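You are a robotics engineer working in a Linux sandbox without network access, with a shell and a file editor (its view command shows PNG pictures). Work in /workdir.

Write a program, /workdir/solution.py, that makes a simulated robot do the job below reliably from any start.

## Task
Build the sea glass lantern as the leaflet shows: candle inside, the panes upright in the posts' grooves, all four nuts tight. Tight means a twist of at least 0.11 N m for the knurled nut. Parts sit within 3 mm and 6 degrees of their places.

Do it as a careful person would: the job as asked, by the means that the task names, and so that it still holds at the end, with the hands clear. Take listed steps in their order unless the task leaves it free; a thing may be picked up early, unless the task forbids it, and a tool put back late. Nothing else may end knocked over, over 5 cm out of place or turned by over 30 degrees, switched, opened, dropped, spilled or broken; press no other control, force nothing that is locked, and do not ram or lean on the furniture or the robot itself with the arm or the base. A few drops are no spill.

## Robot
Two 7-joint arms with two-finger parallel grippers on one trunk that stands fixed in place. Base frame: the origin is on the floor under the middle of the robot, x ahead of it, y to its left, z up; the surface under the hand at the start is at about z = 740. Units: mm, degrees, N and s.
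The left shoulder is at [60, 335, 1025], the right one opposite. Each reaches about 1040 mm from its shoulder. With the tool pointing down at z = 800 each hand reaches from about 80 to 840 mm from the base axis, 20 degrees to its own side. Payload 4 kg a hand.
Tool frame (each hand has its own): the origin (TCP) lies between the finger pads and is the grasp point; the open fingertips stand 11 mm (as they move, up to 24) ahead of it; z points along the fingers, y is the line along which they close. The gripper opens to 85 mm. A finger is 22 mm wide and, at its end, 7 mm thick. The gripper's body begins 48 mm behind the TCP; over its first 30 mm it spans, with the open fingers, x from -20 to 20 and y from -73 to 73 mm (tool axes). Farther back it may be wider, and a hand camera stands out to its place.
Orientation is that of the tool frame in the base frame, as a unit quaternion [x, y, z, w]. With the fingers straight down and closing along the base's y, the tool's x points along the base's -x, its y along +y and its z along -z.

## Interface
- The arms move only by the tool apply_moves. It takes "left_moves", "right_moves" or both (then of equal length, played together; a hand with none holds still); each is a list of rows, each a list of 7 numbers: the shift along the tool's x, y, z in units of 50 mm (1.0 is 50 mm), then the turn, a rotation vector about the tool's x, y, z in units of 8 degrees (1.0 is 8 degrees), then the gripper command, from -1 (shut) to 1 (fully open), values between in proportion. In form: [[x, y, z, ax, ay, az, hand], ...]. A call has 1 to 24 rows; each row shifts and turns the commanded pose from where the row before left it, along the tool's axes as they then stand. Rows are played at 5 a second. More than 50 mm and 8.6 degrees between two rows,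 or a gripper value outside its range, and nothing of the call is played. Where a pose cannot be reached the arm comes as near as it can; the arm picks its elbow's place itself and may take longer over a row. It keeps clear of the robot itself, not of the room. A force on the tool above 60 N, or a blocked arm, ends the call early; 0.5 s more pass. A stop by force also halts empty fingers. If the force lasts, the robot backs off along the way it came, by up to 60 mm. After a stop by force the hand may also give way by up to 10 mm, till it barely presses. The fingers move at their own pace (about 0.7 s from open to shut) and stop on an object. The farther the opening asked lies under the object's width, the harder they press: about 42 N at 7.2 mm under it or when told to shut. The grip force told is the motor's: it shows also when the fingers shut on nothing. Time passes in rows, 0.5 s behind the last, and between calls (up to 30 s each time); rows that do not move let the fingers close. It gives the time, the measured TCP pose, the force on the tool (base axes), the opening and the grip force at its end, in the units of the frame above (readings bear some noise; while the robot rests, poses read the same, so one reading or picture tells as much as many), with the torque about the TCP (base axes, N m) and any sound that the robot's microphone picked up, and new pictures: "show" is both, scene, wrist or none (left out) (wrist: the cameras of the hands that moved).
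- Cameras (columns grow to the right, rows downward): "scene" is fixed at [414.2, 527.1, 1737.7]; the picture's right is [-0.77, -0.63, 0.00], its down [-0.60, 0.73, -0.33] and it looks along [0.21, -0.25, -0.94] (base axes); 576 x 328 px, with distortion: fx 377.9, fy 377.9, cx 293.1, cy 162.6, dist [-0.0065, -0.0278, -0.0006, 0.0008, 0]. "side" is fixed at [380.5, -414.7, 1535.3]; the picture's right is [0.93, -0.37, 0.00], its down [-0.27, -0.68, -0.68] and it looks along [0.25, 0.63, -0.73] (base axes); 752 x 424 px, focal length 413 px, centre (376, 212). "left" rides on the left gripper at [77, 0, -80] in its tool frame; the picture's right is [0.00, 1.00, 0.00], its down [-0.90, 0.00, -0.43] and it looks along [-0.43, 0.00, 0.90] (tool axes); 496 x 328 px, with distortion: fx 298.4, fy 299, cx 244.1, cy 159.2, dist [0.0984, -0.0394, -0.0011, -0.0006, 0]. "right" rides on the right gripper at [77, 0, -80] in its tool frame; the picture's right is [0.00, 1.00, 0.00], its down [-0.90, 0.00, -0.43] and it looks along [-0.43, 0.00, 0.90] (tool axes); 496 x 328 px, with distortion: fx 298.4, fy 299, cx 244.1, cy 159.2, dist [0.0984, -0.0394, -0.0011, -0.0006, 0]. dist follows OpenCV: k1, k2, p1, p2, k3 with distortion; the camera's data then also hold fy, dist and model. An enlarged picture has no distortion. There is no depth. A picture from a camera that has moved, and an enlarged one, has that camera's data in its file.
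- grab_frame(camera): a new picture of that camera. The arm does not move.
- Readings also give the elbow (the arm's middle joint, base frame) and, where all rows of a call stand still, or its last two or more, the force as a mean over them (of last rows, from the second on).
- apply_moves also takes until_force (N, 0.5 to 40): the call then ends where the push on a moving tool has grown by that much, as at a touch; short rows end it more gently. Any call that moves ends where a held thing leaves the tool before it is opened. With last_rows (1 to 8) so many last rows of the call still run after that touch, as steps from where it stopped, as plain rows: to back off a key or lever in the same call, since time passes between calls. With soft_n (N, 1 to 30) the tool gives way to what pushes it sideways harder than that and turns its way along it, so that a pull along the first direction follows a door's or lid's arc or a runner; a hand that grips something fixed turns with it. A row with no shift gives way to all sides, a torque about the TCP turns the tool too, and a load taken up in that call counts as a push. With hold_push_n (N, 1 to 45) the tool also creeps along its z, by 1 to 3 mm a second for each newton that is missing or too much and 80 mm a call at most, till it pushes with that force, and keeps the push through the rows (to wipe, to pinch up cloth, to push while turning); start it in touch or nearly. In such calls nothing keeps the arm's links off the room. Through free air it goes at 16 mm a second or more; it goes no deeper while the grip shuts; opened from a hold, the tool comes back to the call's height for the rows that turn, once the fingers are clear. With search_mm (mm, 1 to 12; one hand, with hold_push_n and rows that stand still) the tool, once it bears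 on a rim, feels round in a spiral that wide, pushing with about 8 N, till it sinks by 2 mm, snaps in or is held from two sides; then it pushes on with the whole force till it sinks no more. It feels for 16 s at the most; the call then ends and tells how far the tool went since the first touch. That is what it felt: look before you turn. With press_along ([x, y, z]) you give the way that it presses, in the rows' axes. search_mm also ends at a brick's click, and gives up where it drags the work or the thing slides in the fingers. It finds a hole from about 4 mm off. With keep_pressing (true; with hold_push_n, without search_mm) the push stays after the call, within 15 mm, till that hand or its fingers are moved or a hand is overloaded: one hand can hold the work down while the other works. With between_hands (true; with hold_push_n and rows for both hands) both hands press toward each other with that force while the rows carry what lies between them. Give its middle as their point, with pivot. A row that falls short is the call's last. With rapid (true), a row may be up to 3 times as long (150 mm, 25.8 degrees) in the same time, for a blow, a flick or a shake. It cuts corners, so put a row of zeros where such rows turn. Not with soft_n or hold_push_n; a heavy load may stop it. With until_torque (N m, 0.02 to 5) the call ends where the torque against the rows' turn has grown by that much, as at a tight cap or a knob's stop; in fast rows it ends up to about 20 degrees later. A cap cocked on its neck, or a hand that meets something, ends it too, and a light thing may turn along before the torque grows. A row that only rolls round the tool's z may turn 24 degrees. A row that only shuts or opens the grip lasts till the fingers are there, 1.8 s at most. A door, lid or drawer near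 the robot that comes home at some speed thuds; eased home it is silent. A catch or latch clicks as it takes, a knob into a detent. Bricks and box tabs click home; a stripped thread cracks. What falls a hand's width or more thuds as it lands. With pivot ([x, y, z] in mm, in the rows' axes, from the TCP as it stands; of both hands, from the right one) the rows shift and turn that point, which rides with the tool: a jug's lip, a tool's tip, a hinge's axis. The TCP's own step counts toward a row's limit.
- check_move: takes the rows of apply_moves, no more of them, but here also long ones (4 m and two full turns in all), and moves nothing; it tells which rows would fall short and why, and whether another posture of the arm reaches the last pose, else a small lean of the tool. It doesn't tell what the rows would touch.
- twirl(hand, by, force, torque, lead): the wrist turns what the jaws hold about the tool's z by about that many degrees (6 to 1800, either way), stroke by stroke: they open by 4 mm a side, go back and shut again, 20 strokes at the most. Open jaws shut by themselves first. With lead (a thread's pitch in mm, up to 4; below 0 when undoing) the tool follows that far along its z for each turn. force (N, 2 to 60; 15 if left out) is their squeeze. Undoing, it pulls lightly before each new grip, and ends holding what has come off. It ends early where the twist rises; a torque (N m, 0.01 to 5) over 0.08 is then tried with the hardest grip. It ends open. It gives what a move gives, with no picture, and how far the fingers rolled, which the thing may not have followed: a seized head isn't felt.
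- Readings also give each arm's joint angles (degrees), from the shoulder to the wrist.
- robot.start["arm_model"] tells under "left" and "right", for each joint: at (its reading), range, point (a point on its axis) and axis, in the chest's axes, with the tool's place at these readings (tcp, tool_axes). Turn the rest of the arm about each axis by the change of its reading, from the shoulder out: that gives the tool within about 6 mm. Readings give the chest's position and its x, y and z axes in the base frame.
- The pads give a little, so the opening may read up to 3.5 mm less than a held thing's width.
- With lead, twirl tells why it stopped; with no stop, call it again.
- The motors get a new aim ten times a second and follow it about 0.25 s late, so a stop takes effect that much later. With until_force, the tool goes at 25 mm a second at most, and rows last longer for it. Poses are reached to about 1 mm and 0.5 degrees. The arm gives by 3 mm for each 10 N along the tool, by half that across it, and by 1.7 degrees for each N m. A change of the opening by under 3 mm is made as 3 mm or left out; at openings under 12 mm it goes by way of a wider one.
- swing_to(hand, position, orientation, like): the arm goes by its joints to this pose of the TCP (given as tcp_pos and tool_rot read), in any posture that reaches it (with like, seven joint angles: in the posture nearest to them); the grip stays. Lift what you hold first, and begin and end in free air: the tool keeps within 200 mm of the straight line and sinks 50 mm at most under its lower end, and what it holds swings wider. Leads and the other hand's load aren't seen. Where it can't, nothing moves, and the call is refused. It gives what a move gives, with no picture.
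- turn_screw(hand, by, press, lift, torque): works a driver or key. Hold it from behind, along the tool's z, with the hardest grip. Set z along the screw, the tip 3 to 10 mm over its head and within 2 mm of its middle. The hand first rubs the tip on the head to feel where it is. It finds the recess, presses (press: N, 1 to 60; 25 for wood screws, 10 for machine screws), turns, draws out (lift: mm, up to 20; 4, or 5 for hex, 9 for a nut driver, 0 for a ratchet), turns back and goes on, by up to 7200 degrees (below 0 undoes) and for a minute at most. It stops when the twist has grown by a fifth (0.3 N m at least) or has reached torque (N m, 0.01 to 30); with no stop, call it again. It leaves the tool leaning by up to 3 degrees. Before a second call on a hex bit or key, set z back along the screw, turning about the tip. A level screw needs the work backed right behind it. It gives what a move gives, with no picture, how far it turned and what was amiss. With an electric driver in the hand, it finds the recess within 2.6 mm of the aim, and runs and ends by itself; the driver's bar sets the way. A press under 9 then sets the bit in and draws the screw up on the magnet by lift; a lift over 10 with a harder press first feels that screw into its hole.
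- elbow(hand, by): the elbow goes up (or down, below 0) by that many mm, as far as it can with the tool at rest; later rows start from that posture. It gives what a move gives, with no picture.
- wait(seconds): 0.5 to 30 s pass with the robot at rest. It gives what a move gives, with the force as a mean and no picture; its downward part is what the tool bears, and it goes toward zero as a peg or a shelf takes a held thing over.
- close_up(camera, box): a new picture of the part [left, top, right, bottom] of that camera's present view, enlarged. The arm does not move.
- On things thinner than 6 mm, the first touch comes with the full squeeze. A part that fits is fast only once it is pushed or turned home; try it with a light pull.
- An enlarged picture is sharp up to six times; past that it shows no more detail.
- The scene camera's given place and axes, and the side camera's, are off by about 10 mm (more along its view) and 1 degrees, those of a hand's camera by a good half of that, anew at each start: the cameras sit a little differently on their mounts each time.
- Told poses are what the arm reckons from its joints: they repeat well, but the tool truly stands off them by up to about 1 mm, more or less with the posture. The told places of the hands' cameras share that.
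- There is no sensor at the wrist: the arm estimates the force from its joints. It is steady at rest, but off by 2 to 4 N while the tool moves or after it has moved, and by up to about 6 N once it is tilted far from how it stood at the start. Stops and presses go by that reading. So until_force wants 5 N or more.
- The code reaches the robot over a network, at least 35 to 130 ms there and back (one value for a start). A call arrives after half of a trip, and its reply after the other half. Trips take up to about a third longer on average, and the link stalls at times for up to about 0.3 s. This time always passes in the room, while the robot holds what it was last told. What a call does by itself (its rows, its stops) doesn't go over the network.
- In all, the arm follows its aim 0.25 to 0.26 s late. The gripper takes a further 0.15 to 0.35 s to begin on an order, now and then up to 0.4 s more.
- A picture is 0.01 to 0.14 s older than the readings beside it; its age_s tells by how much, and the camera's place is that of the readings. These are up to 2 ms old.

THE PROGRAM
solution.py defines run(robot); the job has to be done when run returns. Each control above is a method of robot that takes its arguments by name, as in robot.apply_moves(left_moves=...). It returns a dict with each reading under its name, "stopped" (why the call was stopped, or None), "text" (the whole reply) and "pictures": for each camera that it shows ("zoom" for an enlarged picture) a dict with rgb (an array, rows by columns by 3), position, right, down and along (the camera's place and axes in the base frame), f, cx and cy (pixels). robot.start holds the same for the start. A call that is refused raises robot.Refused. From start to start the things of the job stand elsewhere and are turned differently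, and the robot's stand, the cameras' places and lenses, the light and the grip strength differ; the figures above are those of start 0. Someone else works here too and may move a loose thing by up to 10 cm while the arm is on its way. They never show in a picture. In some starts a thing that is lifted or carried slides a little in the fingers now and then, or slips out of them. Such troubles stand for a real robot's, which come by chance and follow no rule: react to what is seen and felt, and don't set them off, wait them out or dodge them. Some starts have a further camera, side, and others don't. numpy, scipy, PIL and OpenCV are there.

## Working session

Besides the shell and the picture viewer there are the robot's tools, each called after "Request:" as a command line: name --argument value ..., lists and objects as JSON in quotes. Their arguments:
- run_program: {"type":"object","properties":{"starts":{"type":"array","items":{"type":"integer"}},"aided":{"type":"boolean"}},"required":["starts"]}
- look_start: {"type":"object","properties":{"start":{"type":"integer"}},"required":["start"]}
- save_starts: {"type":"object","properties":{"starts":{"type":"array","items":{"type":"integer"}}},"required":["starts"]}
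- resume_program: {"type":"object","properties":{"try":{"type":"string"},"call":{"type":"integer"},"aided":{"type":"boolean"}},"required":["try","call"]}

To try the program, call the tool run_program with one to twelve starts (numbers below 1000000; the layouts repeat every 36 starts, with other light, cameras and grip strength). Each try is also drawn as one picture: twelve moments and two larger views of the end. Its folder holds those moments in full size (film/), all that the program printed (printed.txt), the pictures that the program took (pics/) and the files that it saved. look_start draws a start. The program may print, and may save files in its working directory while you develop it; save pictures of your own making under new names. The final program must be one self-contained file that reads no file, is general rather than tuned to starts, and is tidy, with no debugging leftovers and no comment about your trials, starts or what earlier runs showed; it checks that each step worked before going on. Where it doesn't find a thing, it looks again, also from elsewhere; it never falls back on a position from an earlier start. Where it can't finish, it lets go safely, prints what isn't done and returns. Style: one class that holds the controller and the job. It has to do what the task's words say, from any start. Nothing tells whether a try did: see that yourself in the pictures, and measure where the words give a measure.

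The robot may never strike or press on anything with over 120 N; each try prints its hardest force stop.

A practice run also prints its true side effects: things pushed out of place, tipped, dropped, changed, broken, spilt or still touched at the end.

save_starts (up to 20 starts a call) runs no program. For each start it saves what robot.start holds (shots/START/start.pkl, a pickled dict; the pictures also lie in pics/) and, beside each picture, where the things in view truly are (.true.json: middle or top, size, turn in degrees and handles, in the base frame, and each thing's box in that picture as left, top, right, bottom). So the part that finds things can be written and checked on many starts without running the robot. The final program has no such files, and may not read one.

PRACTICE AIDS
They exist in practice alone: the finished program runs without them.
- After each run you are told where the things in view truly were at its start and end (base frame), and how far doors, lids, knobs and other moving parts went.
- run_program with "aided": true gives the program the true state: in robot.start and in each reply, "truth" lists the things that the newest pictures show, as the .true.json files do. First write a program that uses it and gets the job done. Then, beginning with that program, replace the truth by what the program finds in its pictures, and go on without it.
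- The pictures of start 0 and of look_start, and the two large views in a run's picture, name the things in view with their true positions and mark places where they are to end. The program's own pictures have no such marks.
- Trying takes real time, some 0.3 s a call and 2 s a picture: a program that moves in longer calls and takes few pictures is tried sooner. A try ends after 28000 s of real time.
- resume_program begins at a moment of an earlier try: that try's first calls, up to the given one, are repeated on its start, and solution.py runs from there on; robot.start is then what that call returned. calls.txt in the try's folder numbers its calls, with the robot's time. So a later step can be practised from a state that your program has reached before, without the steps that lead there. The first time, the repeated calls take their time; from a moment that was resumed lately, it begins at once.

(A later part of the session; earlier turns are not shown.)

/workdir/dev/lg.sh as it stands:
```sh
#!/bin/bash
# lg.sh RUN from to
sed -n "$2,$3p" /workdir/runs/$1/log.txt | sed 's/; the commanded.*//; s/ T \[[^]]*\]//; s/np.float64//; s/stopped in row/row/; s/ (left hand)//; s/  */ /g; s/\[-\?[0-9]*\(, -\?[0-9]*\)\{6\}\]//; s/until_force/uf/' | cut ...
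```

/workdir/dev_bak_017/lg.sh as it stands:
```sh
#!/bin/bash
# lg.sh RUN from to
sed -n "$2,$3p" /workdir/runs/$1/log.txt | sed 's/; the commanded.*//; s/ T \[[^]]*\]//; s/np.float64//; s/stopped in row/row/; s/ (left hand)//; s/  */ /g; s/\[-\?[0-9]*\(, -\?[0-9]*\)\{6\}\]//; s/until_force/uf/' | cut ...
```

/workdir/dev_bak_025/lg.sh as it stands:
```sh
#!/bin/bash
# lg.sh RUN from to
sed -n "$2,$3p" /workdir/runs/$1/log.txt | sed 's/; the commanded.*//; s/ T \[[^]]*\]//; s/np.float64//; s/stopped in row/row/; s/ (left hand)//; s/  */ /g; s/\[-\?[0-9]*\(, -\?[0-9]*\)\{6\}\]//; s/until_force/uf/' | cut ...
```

Request:
run_program --starts '[154,158,159,160,162,163,165,166,169,171,177,178]'

```text
start 154: the program ran to its end; ended at 1300 s after 693 calls; force stops 0; side effects: none; picture: runs/030_start154/film.png
truly, at the start (base frame, mm): lantern base middle [707.0, 208.0, 822.0], turned -70.0 degrees; flameless candle middle [796.0, 59.0, 781.0], turned 90.0 degrees; grooved post middle [591.0, 359.0, 802.0], turned -90.0 degrees; grooved post middle [661.0, 359.0, 802.0], turned -90.0 degrees; grooved post middle [731.0, 359.0, 802.0], turned -90.0 degrees; grooved post middle [801.0, 359.0, 802.0], turned -90.0 degrees; blue glass pane middle [731.0, 494.0, 799.0], turned -90.0 degrees; green glass pane middle [661.0, 494.0, 799.0], turned -90.0 degrees; green glass pane middle [801.0, 494.0, 799.0], turned -90.0 degrees; blue glass pane middle [591.0, 494.0, 799.0], turned -90.0 degrees; lantern roof middle [766.0, -61.0, 793.0], turned -90.0 degrees; knurled nut middle [476.0, 315.0, 746.0], turned -95.0 degrees; knurled nut middle [569.0, 172.0, 758.0], turned -15.0 degrees; knurled nut middle [536.0, -67.0, 758.0], turned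 -18.0 degrees; knurled nut middle [606.0, -150.0, 758.0], turned -15.0 degrees
truly, at the end (base frame, mm): lantern base middle [658.0, 237.0, 822.0], turned -71.0 degrees; flameless candle middle [659.0, 238.0, 805.0], turned 124.0 degrees; grooved post middle [627.0, 170.0, 822.0], turned -70.0 degrees; grooved post middle [593.0, 270.0, 822.0], turned -161.0 degrees; grooved post middle [691.0, 303.0, 822.0], turned -71.0 degrees; grooved post middle [725.0, 205.0, 822.0], turned -69.0 degrees; blue glass pane middle [610.0, 221.0, 823.0], turned 109.0 degrees; green glass pane middle [642.0, 286.0, 823.0], turned -161.0 degrees; green glass pane middle [676.0, 187.0, 823.0], turned -161.0 degrees; blue glass pane middle [708.0, 255.0, 823.0], turned 109.0 degrees; lantern roof middle [660.0, 237.0, 901.0], turned -71.0 degrees; knurled nut middle [627.0, 171.0, 886.0], turned -143.0 degrees; knurled nut middle [593.0, 269.0, 886.0], turned -116.0 degrees; knurled nut middle [691.0, 303.0, 886.0], turned -41.0 degrees; knurled nut middle [725.0, 205.0, 886.0], turned -63.0 degrees; lantern work board middle [696.0, 194.0, 757.0], turned -90.0 degrees
The lantern is built and its nuts are tight.
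clock 1300.2 real 1872 pics 187

start 158: the program ran to its end; ended at 1294 s after 698 calls; force stops 0; side effects: none; picture: runs/030_start158/film.png
truly, at the start (base frame, mm): lantern base middle [671.0, 198.0, 822.0], turned 7.0 degrees; flameless candle middle [634.0, 60.0, 781.0], turned -170.0 degrees; grooved post middle [541.0, 359.0, 802.0], turned -90.0 degrees; grooved post middle [611.0, 359.0, 802.0], turned -90.0 degrees; grooved post middle [681.0, 359.0, 802.0], turned -90.0 degrees; grooved post middle [751.0, 359.0, 802.0], turned -90.0 degrees; blue glass pane middle [681.0, 494.0, 799.0], turned -90.0 degrees; green glass pane middle [611.0, 494.0, 799.0], turned -90.0 degrees; green glass pane middle [751.0, 494.0, 799.0], turned -90.0 degrees; blue glass pane middle [541.0, 494.0, 799.0], turned -90.0 degrees; lantern roof middle [716.0, -61.0, 793.0], turned -90.0 degrees; knurled nut middle [496.0, -80.0, 758.0], turned 2.0 degrees; knurled nut middle [481.0, 27.0, 758.0], turned 20.0 degrees; knurled nut middle [538.0, 150.0, 758.0], turned -41.0 degrees; knurled nut middle [502.0, -155.0, 758.0], turned -180.0 degrees; lantern work board middle [646.0, 194.0, 757.0], turned -90.0 degrees
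truly, at the end (base frame, mm): lantern base middle [657.0, 217.0, 822.0], turned 6.0 degrees; flameless candle middle [658.0, 218.0, 805.0], turned -144.0 degrees; grooved post middle [714.0, 172.0, 822.0], turned -83.0 degrees; grooved post middle [611.0, 160.0, 822.0], turned -84.0 degrees; grooved post middle [600.0, 265.0, 822.0], turned -84.0 degrees; grooved post middle [702.0, 276.0, 822.0], turned -84.0 degrees; blue glass pane middle [663.0, 166.0, 823.0], turned -173.0 degrees; green glass pane middle [708.0, 223.0, 823.0], turned 97.0 degrees; green glass pane middle [606.0, 211.0, 823.0], turned 96.0 degrees; blue glass pane middle [651.0, 270.0, 823.0], turned -173.0 degrees; lantern roof middle [657.0, 218.0, 901.0], turned 7.0 degrees; knurled nut middle [599.0, 264.0, 886.0], turned -129.0 degrees; knurled nut middle [611.0, 161.0, 886.0], turned 43.0 degrees; knurled nut middle [714.0, 173.0, 886.0], turned -98.0 degrees; knurled nut middle [703.0, 276.0, 886.0], turned 141.0 degrees; lantern work board middle [646.0, 194.0, 757.0], turned -90.0 degrees
Setback: the nut has left the fingers.
Setback: the nut has left the fingers.
Setback: the nut has left the fingers.
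The lantern is built and its nuts are tight.
clock 1294.0 real 1888 pics 213

start 159: the program ran to its end; ended at 1538 s after 755 calls; force stops 0; side effects: none; picture: runs/030_start159/film.png
truly, at the start (base frame, mm): lantern base middle [647.0, 274.0, 822.0], turned -143.0 degrees; flameless candle middle [611.0, 112.0, 781.0], turned 93.0 degrees; grooved post middle [541.0, 409.0, 802.0], turned -90.0 degrees; grooved post middle [611.0, 409.0, 802.0], turned -90.0 degrees; grooved post middle [681.0, 409.0, 802.0], turned -90.0 degrees; grooved post middle [751.0, 409.0, 802.0], turned -90.0 degrees; blue glass pane middle [681.0, 544.0, 799.0], turned -90.0 degrees; green glass pane middle [611.0, 544.0, 799.0], turned -90.0 degrees; green glass pane middle [751.0, 544.0, 799.0], turned -90.0 degrees; blue glass pane middle [541.0, 544.0, 799.0], turned -90.0 degrees; lantern roof middle [716.0, -11.0, 793.0], turned -90.0 degrees; knurled nut middle [485.0, 236.0, 758.0], turned -120.0 degrees; knurled nut middle [417.0, -28.0, 746.0], turned -148.0 degrees; knurled nut middle [558.0, -113.0, 758.0], turned -180.0 degrees; knurled nut middle [413.0, 104.0, 746.0], turned 68.0 degrees; lantern work board middle [646.0, 244.0, 757.0], turned -90.0 degrees
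truly, at the end (base frame, mm): lantern base middle [647.0, 275.0, 822.0], turned -145.0 degrees; flameless candle middle [648.0, 274.0, 805.0], turned 62.0 degrees; grooved post middle [574.0, 287.0, 822.0], turned -148.0 degrees; grooved post middle [720.0, 260.0, 822.0], turned -147.0 degrees; grooved post middle [661.0, 346.0, 822.0], turned -145.0 degrees; grooved post middle [634.0, 202.0, 822.0], turned -145.0 degrees; blue glass pane middle [617.0, 316.0, 823.0], turned -146.0 degrees; green glass pane middle [690.0, 303.0, 823.0], turned 125.0 degrees; green glass pane middle [604.0, 244.0, 823.0], turned 125.0 degrees; blue glass pane middle [676.0, 232.0, 823.0], turned -146.0 degrees; lantern roof middle [648.0, 274.0, 901.0], turned 34.0 degrees; knurled nut middle [575.0, 287.0, 886.0], turned 168.0 degrees; knurled nut middle [661.0, 346.0, 886.0], turned 146.0 degrees; knurled nut middle [634.0, 202.0, 886.0], turned 114.0 degrees; knurled nut middle [720.0, 261.0, 886.0], turned -8.0 degrees; lantern work board middle [646.0, 244.0, 757.0], turned -90.0 degrees
Setback: the candle isn't where it was.
The lantern is built and its nuts are tight.
clock 1538.2 real 2208 pics 192

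start 160: the program ran to its end; ended at 1177 s after 643 calls; force stops 0; side effects: none; picture: runs/030_start160/film.png
truly, at the start (base frame, mm): lantern base middle [612.0, 284.0, 822.0], turned -54.0 degrees; flameless candle middle [652.0, 128.0, 781.0], turned -71.0 degrees; grooved post middle [541.0, 409.0, 802.0], turned -90.0 degrees; grooved post middle [611.0, 409.0, 802.0], turned -90.0 degrees; grooved post middle [681.0, 409.0, 802.0], turned -90.0 degrees; grooved post middle [751.0, 409.0, 802.0], turned -90.0 degrees; blue glass pane middle [681.0, 544.0, 799.0], turned -90.0 degrees; green glass pane middle [611.0, 544.0, 799.0], turned -90.0 degrees; green glass pane middle [751.0, 544.0, 799.0], turned -90.0 degrees; blue glass pane middle [541.0, 544.0, 799.0], turned -90.0 degrees; lantern roof middle [716.0, -11.0, 793.0], turned -90.0 degrees; knurled nut middle [400.0, 222.0, 746.0], turned -150.0 degrees; knurled nut middle [482.0, 11.0, 758.0], turned 123.0 degrees; knurled nut middle [491.0, 101.0, 758.0], turned -6.0 degrees; knurled nut middle [567.0, -112.0, 758.0], turned 40.0 degrees; lantern work board middle [646.0, 244.0, 757.0], turned -90.0 degrees
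truly, at the end (base frame, mm): lantern base middle [613.0, 285.0, 822.0], turned -56.0 degrees; flameless candle middle [613.0, 286.0, 805.0], turned -102.0 degrees; grooved post middle [600.0, 213.0, 822.0], turned -145.0 degrees; grooved post middle [541.0, 300.0, 822.0], turned -145.0 degrees; grooved post middle [627.0, 358.0, 822.0], turned -56.0 degrees; grooved post middle [686.0, 272.0, 822.0], turned -147.0 degrees; blue glass pane middle [570.0, 257.0, 823.0], turned 125.0 degrees; green glass pane middle [584.0, 330.0, 823.0], turned -146.0 degrees; green glass pane middle [644.0, 243.0, 823.0], turned -146.0 degrees; blue glass pane middle [658.0, 315.0, 823.0], turned 125.0 degrees; lantern roof middle [614.0, 286.0, 901.0], turned -56.0 degrees; knurled nut middle [600.0, 213.0, 886.0], turned -166.0 degrees; knurled nut middle [627.0, 358.0, 886.0], turned 110.0 degrees; knurled nut middle [541.0, 299.0, 886.0], turned -54.0 degrees; knurled nut middle [686.0, 272.0, 886.0], turned -8.0 degrees; lantern work board middle [646.0, 245.0, 757.0], turned -90.0 degrees
Setback: the nut has left the fingers.
The lantern is built and its nuts are tight.
clock 1176.7 real 1796 pics 191

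start 162: the program ran to its end; ended at 1193 s after 636 calls; force stops 0; side effects: none; picture: runs/030_start162/film.png
truly, at the start (base frame, mm): lantern base middle [652.0, 234.0, 822.0], turned 94.0 degrees; flameless candle middle [617.0, 69.0, 781.0], turned 135.0 degrees; grooved post middle [541.0, 359.0, 802.0], turned -90.0 degrees; grooved post middle [611.0, 359.0, 802.0], turned -90.0 degrees; grooved post middle [681.0, 359.0, 802.0], turned -90.0 degrees; grooved post middle [751.0, 359.0, 802.0], turned -90.0 degrees; blue glass pane middle [681.0, 494.0, 799.0], turned -90.0 degrees; green glass pane middle [611.0, 494.0, 799.0], turned -90.0 degrees; green glass pane middle [751.0, 494.0, 799.0], turned -90.0 degrees; blue glass pane middle [541.0, 494.0, 799.0], turned -90.0 degrees; lantern roof middle [716.0, -61.0, 793.0], turned -90.0 degrees; knurled nut middle [499.0, 300.0, 758.0], turned -54.0 degrees; knurled nut middle [485.0, -43.0, 758.0], turned 166.0 degrees; knurled nut middle [508.0, 235.0, 758.0], turned 171.0 degrees; knurled nut middle [562.0, -71.0, 758.0], turned 27.0 degrees; lantern work board middle [646.0, 194.0, 757.0], turned -90.0 degrees
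truly, at the end (base frame, mm): lantern base middle [652.0, 234.0, 822.0], turned 93.0 degrees; flameless candle middle [651.0, 234.0, 805.0], turned 94.0 degrees; grooved post middle [700.0, 289.0, 822.0], turned -85.0 degrees; grooved post middle [706.0, 185.0, 822.0], turned -89.0 degrees; grooved post middle [601.0, 179.0, 822.0], turned -87.0 degrees; grooved post middle [596.0, 283.0, 822.0], turned -87.0 degrees; blue glass pane middle [598.0, 232.0, 823.0], turned 93.0 degrees; green glass pane middle [654.0, 182.0, 823.0], turned -177.0 degrees; green glass pane middle [648.0, 286.0, 823.0], turned -177.0 degrees; blue glass pane middle [703.0, 237.0, 823.0], turned 93.0 degrees; lantern roof middle [651.0, 234.0, 901.0], turned -87.0 degrees; knurled nut middle [706.0, 185.0, 886.0], turned 166.0 degrees; knurled nut middle [602.0, 179.0, 886.0], turned 126.0 degrees; knurled nut middle [700.0, 288.0, 886.0], turned -143.0 degrees; knurled nut middle [596.0, 283.0, 886.0], turned -39.0 degrees; lantern work board middle [646.0, 194.0, 757.0], turned -90.0 degrees
Setback: the pane doesn't go into its place.
The lantern is built and its nuts are tight.
clock 1193.3 real 1784 pics 186

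start 163: the program ran to its end; ended at 1123 s after 582 calls; force stops 0; side effects: none; picture: runs/030_start163/film.png
truly, at the start (base frame, mm): lantern base middle [725.0, 336.0, 822.0], turned 74.0 degrees; flameless candle middle [653.0, 161.0, 781.0], turned -22.0 degrees; grooved post middle [591.0, 459.0, 802.0], turned -90.0 degrees; grooved post middle [661.0, 459.0, 802.0], turned -90.0 degrees; grooved post middle [731.0, 459.0, 802.0], turned -90.0 degrees; grooved post middle [801.0, 459.0, 802.0], turned -90.0 degrees; blue glass pane middle [731.0, 594.0, 799.0], turned -90.0 degrees; green glass pane middle [661.0, 594.0, 799.0], turned -90.0 degrees; green glass pane middle [801.0, 594.0, 799.0], turned -90.0 degrees; blue glass pane middle [591.0, 594.0, 799.0], turned -90.0 degrees; lantern roof middle [766.0, 39.0, 793.0], turned -90.0 degrees; knurled nut middle [566.0, 303.0, 758.0], turned -139.0 degrees; knurled nut middle [475.0, 268.0, 746.0], turned 67.0 degrees; knurled nut middle [477.0, -98.0, 746.0], turned -112.0 degrees; knurled nut middle [550.0, 118.0, 758.0], turned 12.0 degrees; lantern work board middle [696.0, 294.0, 757.0], turned -90.0 degrees
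truly, at the end (base frame, mm): lantern base middle [669.0, 336.0, 822.0], turned 75.0 degrees; flameless candle middle [669.0, 337.0, 805.0], turned 51.0 degrees; grooved post middle [732.0, 373.0, 822.0], turned -105.0 degrees; grooved post middle [705.0, 272.0, 822.0], turned 164.0 degrees; grooved post middle [604.0, 300.0, 822.0], turned -105.0 degrees; grooved post middle [631.0, 400.0, 822.0], turned -105.0 degrees; blue glass pane middle [617.0, 349.0, 823.0], turned -105.0 degrees; green glass pane middle [654.0, 287.0, 823.0], turned 165.0 degrees; green glass pane middle [681.0, 386.0, 823.0], turned 165.0 degrees; blue glass pane middle [719.0, 323.0, 823.0], turned -105.0 degrees; lantern roof middle [667.0, 336.0, 901.0], turned 75.0 degrees; knurled nut middle [440.0, 540.0, 746.0], turned -137.0 degrees; knurled nut middle [475.0, 268.0, 746.0], turned 67.0 degrees; knurled nut middle [168.0, 97.0, 52.0], turned 29.0 degrees; knurled nut middle [550.0, 118.0, 758.0], turned 12.0 degrees; lantern work board middle [696.0, 294.0, 757.0], turned -90.0 degrees
Setback: the nut has left the fingers.
Setback: the nut has left the fingers.
Setback: the nut isn't where it was.
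Setback: the nut isn't where it was.
Setback: there is no way to grip the nut.
Setback: there is no way to grip the nut.
Setback: there is no way to grip the nut.
Not done: nut, nut, nut, nut
clock 1123.1 real 1552 pics 243

start 165: the program ran to its end; ended at 1149 s after 599 calls; force stops 0; side effects: none; picture: runs/030_start165/film.png
truly, at the start (base frame, mm): lantern base middle [645.0, 244.0, 822.0], turned -90.0 degrees; flameless candle middle [749.0, 287.0, 781.0], turned -160.0 degrees; grooved post middle [541.0, 409.0, 802.0], turned -90.0 degrees; grooved post middle [611.0, 409.0, 802.0], turned -90.0 degrees; grooved post middle [681.0, 409.0, 802.0], turned -90.0 degrees; grooved post middle [751.0, 409.0, 802.0], turned -90.0 degrees; blue glass pane middle [681.0, 544.0, 799.0], turned -90.0 degrees; green glass pane middle [611.0, 544.0, 799.0], turned -90.0 degrees; green glass pane middle [751.0, 544.0, 799.0], turned -90.0 degrees; blue glass pane middle [541.0, 544.0, 799.0], turned -90.0 degrees; lantern roof middle [716.0, -11.0, 793.0], turned -90.0 degrees; knurled nut middle [502.0, 302.0, 758.0], turned -140.0 degrees; knurled nut middle [481.0, 195.0, 758.0], turned -63.0 degrees; knurled nut middle [432.0, -24.0, 746.0], turned 27.0 degrees; knurled nut middle [353.0, -35.0, 746.0], turned -3.0 degrees; lantern work board middle [646.0, 244.0, 757.0], turned -90.0 degrees
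truly, at the end (base frame, mm): lantern base middle [645.0, 244.0, 822.0], turned -90.0 degrees; flameless candle middle [646.0, 244.0, 805.0], turned 152.0 degrees; grooved post middle [592.0, 192.0, 822.0], turned -89.0 degrees; grooved post middle [594.0, 297.0, 822.0], turned -91.0 degrees; grooved post middle [698.0, 296.0, 822.0], turned -92.0 degrees; grooved post middle [697.0, 192.0, 822.0], turned -90.0 degrees; blue glass pane middle [593.0, 245.0, 823.0], turned 89.0 degrees; green glass pane middle [646.0, 298.0, 823.0], turned 180.0 degrees; green glass pane middle [644.0, 192.0, 823.0], turned 179.0 degrees; blue glass pane middle [698.0, 245.0, 823.0], turned 90.0 degrees; lantern roof middle [646.0, 244.0, 901.0], turned -91.0 degrees; knurled nut middle [697.0, 192.0, 886.0], turned -154.0 degrees; knurled nut middle [593.0, 193.0, 886.0], turned -114.0 degrees; knurled nut middle [698.0, 296.0, 886.0], turned 12.0 degrees; knurled nut middle [594.0, 297.0, 886.0], turned -48.0 degrees; lantern work board middle [646.0, 244.0, 757.0], turned -90.0 degrees
The lantern is built and its nuts are tight.
clock 1149.4 real 1719 pics 166

start 166: the program ran to its end; ended at 1696 s after 820 calls; force stops 0; side effects: none; picture: runs/030_start166/film.png
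truly, at the start (base frame, mm): lantern base middle [592.0, 249.0, 822.0], turned -170.0 degrees; flameless candle middle [645.0, 118.0, 781.0], turned 102.0 degrees; grooved post middle [541.0, 409.0, 802.0], turned -90.0 degrees; grooved post middle [611.0, 409.0, 802.0], turned -90.0 degrees; grooved post middle [681.0, 409.0, 802.0], turned -90.0 degrees; grooved post middle [751.0, 409.0, 802.0], turned -90.0 degrees; blue glass pane middle [681.0, 544.0, 799.0], turned -90.0 degrees; green glass pane middle [611.0, 544.0, 799.0], turned -90.0 degrees; green glass pane middle [751.0, 544.0, 799.0], turned -90.0 degrees; blue glass pane middle [541.0, 544.0, 799.0], turned -90.0 degrees; lantern roof middle [716.0, -11.0, 793.0], turned -90.0 degrees; knurled nut middle [447.0, 220.0, 746.0], turned -10.0 degrees; knurled nut middle [591.0, -155.0, 746.0], turned 15.0 degrees; knurled nut middle [496.0, -147.0, 746.0], turned 6.0 degrees; knurled nut middle [400.0, 78.0, 746.0], turned 38.0 degrees; lantern work board middle [646.0, 244.0, 757.0], turned -90.0 degrees
truly, at the end (base frame, mm): lantern base middle [590.0, 250.0, 822.0], turned -172.0 degrees; flameless candle middle [590.0, 250.0, 805.0], turned 50.0 degrees; grooved post middle [530.0, 293.0, 822.0], turned -82.0 degrees; grooved post middle [634.0, 308.0, 822.0], turned -82.0 degrees; grooved post middle [649.0, 205.0, 822.0], turned -81.0 degrees; grooved post middle [546.0, 190.0, 822.0], turned -82.0 degrees; blue glass pane middle [582.0, 301.0, 823.0], turned -172.0 degrees; green glass pane middle [641.0, 257.0, 823.0], turned 98.0 degrees; green glass pane middle [538.0, 241.0, 823.0], turned 99.0 degrees; blue glass pane middle [597.0, 197.0, 823.0], turned -172.0 degrees; lantern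 roof middle [590.0, 249.0, 901.0], turned 8.0 degrees; knurled nut middle [634.0, 308.0, 886.0], turned -54.0 degrees; knurled nut middle [648.0, 205.0, 886.0], turned -85.0 degrees; knurled nut middle [531.0, 294.0, 886.0], turned 31.0 degrees; knurled nut middle [545.0, 191.0, 886.0], turned -27.0 degrees; lantern work board middle [646.0, 245.0, 757.0], turned -90.0 degrees
The lantern is built and its nuts are tight.
clock 1696.1 real 2367 pics 180

start 169: the program ran to its end; ended at 1135 s after 579 calls; force stops 0; side effects: none; picture: runs/030_start169/film.png
truly, at the start (base frame, mm): lantern base middle [671.0, 216.0, 822.0], turned 105.0 degrees; flameless candle middle [635.0, 85.0, 781.0], turned 4.0 degrees; grooved post middle [541.0, 359.0, 802.0], turned -90.0 degrees; grooved post middle [611.0, 359.0, 802.0], turned -90.0 degrees; grooved post middle [681.0, 359.0, 802.0], turned -90.0 degrees; grooved post middle [751.0, 359.0, 802.0], turned -90.0 degrees; blue glass pane middle [681.0, 494.0, 799.0], turned -90.0 degrees; green glass pane middle [611.0, 494.0, 799.0], turned -90.0 degrees; green glass pane middle [751.0, 494.0, 799.0], turned -90.0 degrees; blue glass pane middle [541.0, 494.0, 799.0], turned -90.0 degrees; lantern roof middle [716.0, -61.0, 793.0], turned -90.0 degrees; knurled nut middle [405.0, -82.0, 746.0], turned -88.0 degrees; knurled nut middle [412.0, 173.0, 746.0], turned -8.0 degrees; knurled nut middle [579.0, -115.0, 758.0], turned -98.0 degrees; knurled nut middle [541.0, 1.0, 758.0], turned -149.0 degrees; lantern work board middle [646.0, 194.0, 757.0], turned -90.0 degrees
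truly, at the end (base frame, mm): lantern base middle [671.0, 218.0, 822.0], turned 105.0 degrees; flameless candle middle [671.0, 218.0, 805.0], turned 36.0 degrees; grooved post middle [706.0, 282.0, 822.0], turned -74.0 degrees; grooved post middle [734.0, 180.0, 822.0], turned -75.0 degrees; grooved post middle [634.0, 153.0, 822.0], turned -75.0 degrees; grooved post middle [606.0, 254.0, 822.0], turned -73.0 degrees; blue glass pane middle [620.0, 205.0, 823.0], turned 106.0 degrees; green glass pane middle [685.0, 166.0, 823.0], turned -165.0 degrees; green glass pane middle [656.0, 268.0, 823.0], turned -165.0 degrees; blue glass pane middle [720.0, 230.0, 823.0], turned 105.0 degrees; lantern roof middle [670.0, 218.0, 901.0], turned -75.0 degrees; knurled nut middle [707.0, 281.0, 886.0], turned -24.0 degrees; knurled nut middle [734.0, 181.0, 886.0], turned -71.0 degrees; knurled nut middle [606.0, 254.0, 886.0], turned -155.0 degrees; knurled nut middle [634.0, 154.0, 886.0], turned -177.0 degrees; lantern work board middle [646.0, 194.0, 757.0], turned -90.0 degrees
The lantern is built and its nuts are tight.
clock 1134.5 real 1665 pics 166

start 171: the program ran to its end; ended at 1274 s after 680 calls; force stops 0; side effects: none; picture: runs/030_start171/film.png
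truly, at the start (base frame, mm): lantern base middle [680.0, 252.0, 822.0], turned -78.0 degrees; flameless candle middle [609.0, 121.0, 781.0], turned -153.0 degrees; grooved post middle [541.0, 409.0, 802.0], turned -90.0 degrees; grooved post middle [611.0, 409.0, 802.0], turned -90.0 degrees; grooved post middle [681.0, 409.0, 802.0], turned -90.0 degrees; grooved post middle [751.0, 409.0, 802.0], turned -90.0 degrees; blue glass pane middle [681.0, 544.0, 799.0], turned -90.0 degrees; green glass pane middle [611.0, 544.0, 799.0], turned -90.0 degrees; green glass pane middle [751.0, 544.0, 799.0], turned -90.0 degrees; blue glass pane middle [541.0, 544.0, 799.0], turned -90.0 degrees; lantern roof middle [716.0, -11.0, 793.0], turned -90.0 degrees; knurled nut middle [540.0, -10.0, 758.0], turned 92.0 degrees; knurled nut middle [538.0, 255.0, 758.0], turned 97.0 degrees; knurled nut middle [537.0, 298.0, 758.0], turned -116.0 degrees; knurled nut middle [514.0, -97.0, 758.0], turned 100.0 degrees; lantern work board middle [646.0, 244.0, 757.0], turned -90.0 degrees
truly, at the end (base frame, mm): lantern base middle [661.0, 268.0, 822.0], turned -78.0 degrees; flameless candle middle [662.0, 268.0, 805.0], turned 160.0 degrees; grooved post middle [622.0, 206.0, 822.0], turned -78.0 degrees; grooved post middle [599.0, 308.0, 822.0], turned -78.0 degrees; grooved post middle [701.0, 330.0, 822.0], turned -78.0 degrees; grooved post middle [723.0, 228.0, 822.0], turned -77.0 degrees; blue glass pane middle [611.0, 257.0, 823.0], turned 102.0 degrees; green glass pane middle [650.0, 319.0, 823.0], turned -168.0 degrees; green glass pane middle [673.0, 216.0, 823.0], turned -168.0 degrees; blue glass pane middle [711.0, 280.0, 823.0], turned 102.0 degrees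; lantern roof middle [661.0, 269.0, 901.0], turned -78.0 degrees; knurled nut middle [600.0, 308.0, 886.0], turned 22.0 degrees; knurled nut middle [723.0, 228.0, 886.0], turned -33.0 degrees; knurled nut middle [621.0, 207.0, 886.0], turned -144.0 degrees; knurled nut middle [702.0, 330.0, 886.0], turned 69.0 degrees; lantern work board middle [646.0, 244.0, 757.0], turned -90.0 degrees
Setback: the fingers missed the nut.
The lantern is built and its nuts are tight.
clock 1274.1 real 1936 pics 187

start 177: the program ran to its end; ended at 1136 s after 602 calls; force stops 0; side effects: none; picture: runs/030_start177/film.png
truly, at the start (base frame, mm): lantern base middle [654.0, 248.0, 822.0], turned -95.0 degrees; flameless candle middle [746.0, 109.0, 781.0], turned 90.0 degrees; grooved post middle [541.0, 409.0, 802.0], turned -90.0 degrees; grooved post middle [611.0, 409.0, 802.0], turned -90.0 degrees; grooved post middle [681.0, 409.0, 802.0], turned -90.0 degrees; grooved post middle [751.0, 409.0, 802.0], turned -90.0 degrees; blue glass pane middle [681.0, 544.0, 799.0], turned -90.0 degrees; green glass pane middle [611.0, 544.0, 799.0], turned -90.0 degrees; green glass pane middle [751.0, 544.0, 799.0], turned -90.0 degrees; blue glass pane middle [541.0, 544.0, 799.0], turned -90.0 degrees; lantern roof middle [716.0, -11.0, 793.0], turned -90.0 degrees; knurled nut middle [414.0, 190.0, 746.0], turned -70.0 degrees; knurled nut middle [437.0, 335.0, 746.0], turned 145.0 degrees; knurled nut middle [501.0, 324.0, 758.0], turned -124.0 degrees; knurled nut middle [480.0, -80.0, 758.0], turned -173.0 degrees; lantern work board middle [646.0, 244.0, 757.0], turned -90.0 degrees
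truly, at the end (base frame, mm): lantern base middle [654.0, 249.0, 822.0], turned -95.0 degrees; flameless candle middle [654.0, 249.0, 805.0], turned 101.0 degrees; grooved post middle [598.0, 201.0, 822.0], turned -95.0 degrees; grooved post middle [608.0, 305.0, 822.0], turned -96.0 degrees; grooved post middle [712.0, 295.0, 822.0], turned -97.0 degrees; grooved post middle [703.0, 192.0, 822.0], turned -96.0 degrees; blue glass pane middle [603.0, 254.0, 823.0], turned 85.0 degrees; green glass pane middle [661.0, 300.0, 823.0], turned 175.0 degrees; green glass pane middle [651.0, 196.0, 823.0], turned 175.0 degrees; blue glass pane middle [708.0, 244.0, 823.0], turned 85.0 degrees; lantern roof middle [655.0, 249.0, 901.0], turned -95.0 degrees; knurled nut middle [712.0, 295.0, 886.0], turned -117.0 degrees; knurled nut middle [702.0, 192.0, 886.0], turned 32.0 degrees; knurled nut middle [599.0, 202.0, 886.0], turned 121.0 degrees; knurled nut middle [608.0, 305.0, 886.0], turned 133.0 degrees; lantern work board middle [646.0, 244.0, 757.0], turned -90.0 degrees
The lantern is built and its nuts are tight.
clock 1136.1 real 1608 pics 166

start 178: the program ran to its end; ended at 1506 s after 757 calls; force stops 0; side effects: none; picture: runs/030_start178/film.png
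truly, at the start (base frame, mm): lantern base middle [635.0, 217.0, 822.0], turned -23.0 degrees; flameless candle middle [799.0, 123.0, 781.0], turned 16.0 degrees; grooved post middle [591.0, 359.0, 802.0], turned -90.0 degrees; grooved post middle [661.0, 359.0, 802.0], turned -90.0 degrees; grooved post middle [731.0, 359.0, 802.0], turned -90.0 degrees; grooved post middle [801.0, 359.0, 802.0], turned -90.0 degrees; blue glass pane middle [731.0, 494.0, 799.0], turned -90.0 degrees; green glass pane middle [661.0, 494.0, 799.0], turned -90.0 degrees; green glass pane middle [801.0, 494.0, 799.0], turned -90.0 degrees; blue glass pane middle [591.0, 494.0, 799.0], turned -90.0 degrees; lantern roof middle [766.0, -61.0, 793.0], turned -90.0 degrees; knurled nut middle [592.0, -114.0, 758.0], turned -49.0 degrees; knurled nut middle [470.0, 40.0, 746.0], turned -25.0 degrees; knurled nut middle [485.0, -99.0, 746.0], turned 111.0 degrees; knurled nut middle [530.0, -9.0, 758.0], turned -173.0 degrees
truly, at the end (base frame, mm): lantern base middle [636.0, 218.0, 822.0], turned -24.0 degrees; flameless candle middle [637.0, 219.0, 805.0], turned 6.0 degrees; grooved post middle [662.0, 149.0, 822.0], turned -114.0 degrees; grooved post middle [567.0, 192.0, 822.0], turned -114.0 degrees; grooved post middle [610.0, 288.0, 822.0], turned -114.0 degrees; grooved post middle [705.0, 245.0, 822.0], turned -114.0 degrees; blue glass pane middle [616.0, 170.0, 823.0], turned 156.0 degrees; green glass pane middle [588.0, 239.0, 823.0], turned -114.0 degrees; green glass pane middle [683.0, 196.0, 823.0], turned -114.0 degrees; blue glass pane middle [657.0, 266.0, 823.0], turned 156.0 degrees; lantern roof middle [636.0, 219.0, 901.0], turned -24.0 degrees; knurled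 nut middle [567.0, 192.0, 886.0], turned -58.0 degrees; knurled nut middle [662.0, 150.0, 886.0], turned -122.0 degrees; knurled nut middle [705.0, 245.0, 886.0], turned 114.0 degrees; knurled nut middle [610.0, 287.0, 886.0], turned 114.0 degrees; lantern work board middle [696.0, 194.0, 757.0], turned -90.0 degrees
Setback: the pane has left the fingers.
Setback: the fingers missed the nut.
The lantern is built and its nuts are tight.
clock 1506.4 real 2162 pics 191
```

```bash
cd /workdir; n=$(grep -n "mount_part nut" runs/030_start163/log.txt | head -1 | cut -d: -f1); dev/lg.sh 030_start163 $n 900 150 | grep -v "^ *[0-9.]* \.[0-9]* apply .* w 8[45]" | grep -v "= base\|sight nut v" | head -90
```

```text
 461.6 > mount_part nut rt753
 461.6 > examine nut rt753
 465.6 = plan ('1.1', 'pick', '[477.44 -97.54 766.24] y-58.8 t180.0', 'place', '[631.5 400.34 912.88] y14.6 t180.0', 'lean', (0.0))
 465.6 > take nut rt759
 472.0 .293 apply 18 [477.8 -97.3 826.4] F [1.4, -0.6, 0.6] w 35.5 0.0  
 473.1 .295 apply 2 [476.2 -96.7 801.4] F [0.9, -1.1, 0.4] w 36.0 0.1  
 475.3 .296 apply 8 {'uf': 8} [477.5 -97.3 766.4] F [2.2, -1.5, 0.4] w 35.5 0.2  
 476.7 .297 apply 1 [477.6 -97.3 766.6] F [2.3, -1.6, 0.5] w 22.7 30.4  
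 478.5 .298 apply 6 [477.7 -96.9 802.8] F [1.3, -1.1, -1.0] w 22.7 31.1  
 478.5 = gauge nut v [117] 0.87 [477.66 -97.25 777.78] y1.8 t0.2
 478.5 = slid nut [ 0.21 0.21 -1.34] [ 0.05 0.09 -0. ] foot [ 0.23 0.2 -1.34]
 478.5 > insert nut rt770
 480.6 .301 apply 21 [477. -97.2 967.3] F [0.7, -1.6, 0.9] w 0.0 24.7  heard: thud | row 5: the held thing left the tool
 480.6 !! insert the nut has left the fingers
 480.6 !! mount_part the nut has left the fingers
 480.6 > empty_hand rt773
 481.8 .302 apply 1 [476.9 -97.5 967.7] F [0.8, -0.4, 1.0] w 14.1 0.1  
 483.2 .303 apply 4 [ 476.8 -97.3 1002. ] F [3.2, -0.1, -0.8] w 14.1 0.1  
 483.2 > survey rt774
 501.7 > examine nut rt807
 522.5 > examine nut rt818
 526.0 > examine nut rt821
 530.4 > examine nut rt824
 533.9 = loose nut None [550.52 119.25 752. ] y-1.5 t0.0
 533.9 = loose nut None [ 452.6 -117.06 752. ] y-178.1 t180.0
 533.9 = loose nut None [475.56 268.98 740. ] y1.2 t0.0
 533.9 = loose nut None [440.2 540.76 740. ] y-1.3 t0.0
 533.9 > mount_part nut rt827
 533.9 > examine nut rt827
 539.8 = plan None
 539.8 > shift_over nut rt831
 539.8 = plan None
 539.8 = plan None
 539.8 = plan None
 539.8 = plan None
 539.8 = plan None
 539.8 = plan ('9.1', 'pick', '[ 440.4 -124.15 765.03] y31.5 t130.0', 'place', '[ 419.47 -100. 765.97] y-0.0 t140.0', 'lean', (0.0))
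 539.8 = plan ('9.0', 'pick', '[ 451.69 -100. 769.28] y180.0 t155.0', 'place', '[727.09 389.39 904.19] y-75.5 t115.0', 'lean', (0.0))
 539.8 > take nut rt832
 546.4 .329 apply 20 [ 441.4 -123.7 824.8] F [6.4, -1.9, 0.4] w 36.5 0.1  
 547.5 .331 apply 2 [ 439.7 -124.7 801.3] F [4.9, -3.0, 0.8] w 36.5 0.1  
 549.7 .332 apply 8 {'uf': 8} [ 439.4 -125. 765.6] F [5.6, -2.2, 0.8] w 36.8 0.0  
 550.9 .333 apply 1 [ 439.3 -124.6 765.8] F [4.4, -1.6, 3.3] w 22.7 31.0  
 552.7 .334 apply 6 [ 439.4 -124.7 800.6] F [5.7, -3.4, 0.2] w 22.7 31.0  
 552.7 = gauge nut v [132] 0.78 [ 451.74 -116.98 787.96] y-178.4 t177.3
 552.7 = slid nut [ 0.79 -0.06 -1.51] [ 0.02 0.98 -0.02] foot [ 0.92 -0.06 -1.5 ]
 552.7 > set_down nut rt840
 558.5 .336 apply 24 [ 427.2 -108.6 991.5] F [5.3, -1.8, -0.2] w 22.7 30.6  
 562.5 .337 apply 17 [419.8 -99.7 777.5] F [3.8, -1.8, 1.2] w 22.7 30.5  
 563.5 .338 apply 2 [ 419.3 -100.8 769.4] F [4.5, -3.3, 2.9] w 22.7 31.0  
 565.4 .339 apply 5 {'uf': 6} [ 420.5 -100.1 767. ] F [3.4, -1.9, 2.6] w 22.7 31.1  row 5: TOUCH
 566.6 .340 apply 1 [ 420.5 -100.1 767. ] F [4.2, -1.8, 0.3] w 36.5 0.1  
 568.0 .341 apply 4 [420.3 -99.8 802.1] F [4.3, -1.2, 0.1] w 36.5 0.0  
 568.0 > examine nut rt853
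 573.4 .342 apply 24 [ 465.5 -121.7 973.9] F [0.0, 0.6, 0.2] w 36.5 0.1  
 574.2 .343 apply 1 [ 465.1 -121.5 974.2] F [0.8, 0.3, -0.1] w 36.5 0.0  
 574.2 = plan ('9.0', 'pick', '[453.13 -96.96 769.28] y180.0 t155.0', 'place', '[727.09 389.39 904.19] y-75.5 t115.0', 'lean', (0.0))
 574.2 > take nut rt858
 578.6 .345 apply 14 [453.3 -97. 828.6] F [-1.6, -1.3, 0.4] w 36.5 0.1  
 579.8 .347 apply 2 [451.8 -97. 805.7] F [-1.9, 0.3, 0.1] w 36.5 0.1  
 582.0 .348 apply 8 {'uf': 8} [452.4 -96.5 768.9] F [-0.5, -1.3, -0.4] w 36.5 0.0  
 583.4 .349 apply 1 [452.5 -96.6 769.2] F [-0.7, -1.4, 0.1] w 21.1 30.9  
 585.3 .350 apply 6 [453.8 -97.1 804.5] F [-0.9, 0.0, -0.3] w 21.1 31.4  
 585.3 = gauge nut v [135] 0.90 [434.27 -97.02 787.3 ] y-0.1 t90.6
 585.3 = slid nut [-0.2 -0.08 -0.46] [ 0.01 0.13 -0.02] foot [-0.17 -0.08 -0.44]
 585.3 > insert nut rt869
 589.2 .353 apply 24 [529.2 191. 987.8] F [0.0, 0.7, 1.5] w 0.0 24.9  heard: thud | row 14: the held thing left the tool
 589.2 !! insert the nut has left the fingers
 589.2 !! mount_part the nut has left the fingers
 589.2 > empty_hand rt873
 590.4 .354 apply 1 [529.2 190.8 987.7] F [0.0, 0.2, 1.5] w 14.1 0.0  heard: thud
 591.8 .355 apply 4 [ 529.2 190.8 1023.5] F [-1.2, -0.3, 0.6] w 14.1 0.0  
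 591.8 > survey rt876
 608.7 > examine nut rt915
 629.7 > examine nut rt931
 632.7 > examine nut rt934
 636.1 > examine nut rt938
 640.3 > examine nut rt942
 650.6 > examine nut rt952
 659.2 = loose nut None [550.8 118.88 752. ] y-1.8 t0.0
 659.2 = loose nut None [475.82 268.66 740. ] y1.4 t0.0
 659.2 = loose nut None [439.65 540.65 740. ] y-1.5 t0.0
 659.2 = loose nut None [661.34 315.86 891.3 ] y-27.5 t90.0
 659.2 > mount_part nut rt960
 659.2 > examine nut rt960
 666.5 !! mount_part the nut isn't where it was
 666.5 > empty_hand rt968
 666.5 > survey rt968
 684.4 > examine nut rt1008
 704.4 > examine nut rt1021
```

```bash
cd /workdir; cat dev/sl.py; python3 dev/sl.py '030_*' | cut -c1-400
```

```text
import sys,re,glob
for f in sorted(sum([glob.glob(f'/workdir/runs/{a}/log.txt') for a in sys.argv[1:]],[])):
    out=[]; z=None; z0=None
    for l in open(f):
        m=re.search(r'\.\d+ \w+ \d+ .*?\[ *([-\d.]+) +([-\d.]+) +([-\d.]+) *\] F .* w ([\d.]+) ([\d.]+)',l)
        if m:
            z=float(m[3])
            if z0=='arm' and float(m[5])>15: z0=z; out.append(' '+name[:2]+('(%s)'%m[4][1:] if name=='nut' else '')+':')
        m=re.search(r'= sight (\w+) .*TRUE \[.*?\] ([\d.]+) \S+ (\d+)',l)
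        if m: name=m[1]; foot=float(m[2]); tilt=int(m[3])
        if '> take' in l: z0='arm'
        m=re.search(r'= gauge .*TRUE \[.*?\] ([\d.]+) \S+ (\d+)',l)
        if m and z0!='arm': out.append('%.0f,'%((z-z0)-(float(m[1])-foot)) if abs(int(m[2])-tilt)<20 else 'r,')
        if re.search(r'!! (take|insert|set_down).*left the',l): out.append('LOST@%.0f'%(z-z0))
    print(f.split('/')[-2],''.join(out).replace('-0','0').replace(', ',' '))Traceback (most recent call last):
  File "/workdir/dev/sl.py", line 8, in <module>
    if z0=='arm' and float(m[5])>15: z0=z; out.append(' '+name[:2]+('(%s)'%m[4][1:] if name=='nut' else '')+':')
                                                          ^^^^
NameError: name 'name' is not defined
```

```bash
cd /workdir; cat > dev/loss.py <<'EOF'
import sys,re,glob
import numpy as np
for f in sorted(sum([glob.glob(f'/workdir/runs/{a}/log.txt') for a in sys.argv[1:]],[])):
    L=open(f).read().split('\n'); pos=None; out=[]; known=[]
    for i,l in enumerate(L):
        m=re.search(r'\.\d+ \w+ \d+ .*?\[ *([-\d.]+) +([-\d.]+) +([-\d.]+) *\] F',l)
        if m: pos=np.array([float(m[k]) for k in (1,2,3)])
        m=re.search(r'!! (take|insert|set_down) the (\w+) .*left the',l)
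        if m:
            def loose(lines):
                r=[];on=False
                for x in lines:
                    q=re.search(r'= loose (\w+) \w+ \[ *([-\d.]+) +([-\d.]+) +([-\d.]+) *\] y\S+ t([\d.]+)',x)
                    if q:
                        on=True
                        if q[1]==m[2]: r.append([float(q[k]) for k in (2,3,4,5)])
                    elif on: break
                return np.array(r).reshape(-1,4)
            a,b=loose(L[:i][::-1]),loose(L[i:])
            new=[p for p in b if not len(a) or np.linalg.norm(a[:,:2]-p[:2],axis=1).min()>4]
            out.append('%s h%.0f->%s'%(m[2],pos[2]-770,' '.join('d%.0f/t%.0f'%(np.linalg.norm(p[:2]-pos[:2]),p[3]) for p in new) or 'same'))
    if out: print(f.split('/')[-2],'; '.join(out))
EOF
python3 dev/loss.py '01*' '02[0-6]*' '030*'; ls -d runs/01[7-9]* runs/02[0-6]* runs/030* | wc -l
```

```text
017_start107 roof h208->d27/t0
017_start81 pane h113->d5/t0
017_start94 pane h111->d5/t0
025_start101 nut h44->same
025_start60 nut h36->d443/t90; nut h36->d13/t0; nut h206->d21/t0; nut h153->same
025_start94 pane h108->d7/t0; nut h165->d106/t0; nut h205->d89/t0
026_start102 nut h32->d6/t0
026_start107 nut h43->d5/t0
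026_start111 pane h109->same
026_start60 post h240->d56/t0
030_start158 nut h45->same; nut h173->d12/t0; nut h35->same
030_start160 nut h142->same
030_start163 nut h197->d31/t180 d639/t0; nut h218->d182/t90
030_start178 pane h108->same
45
```

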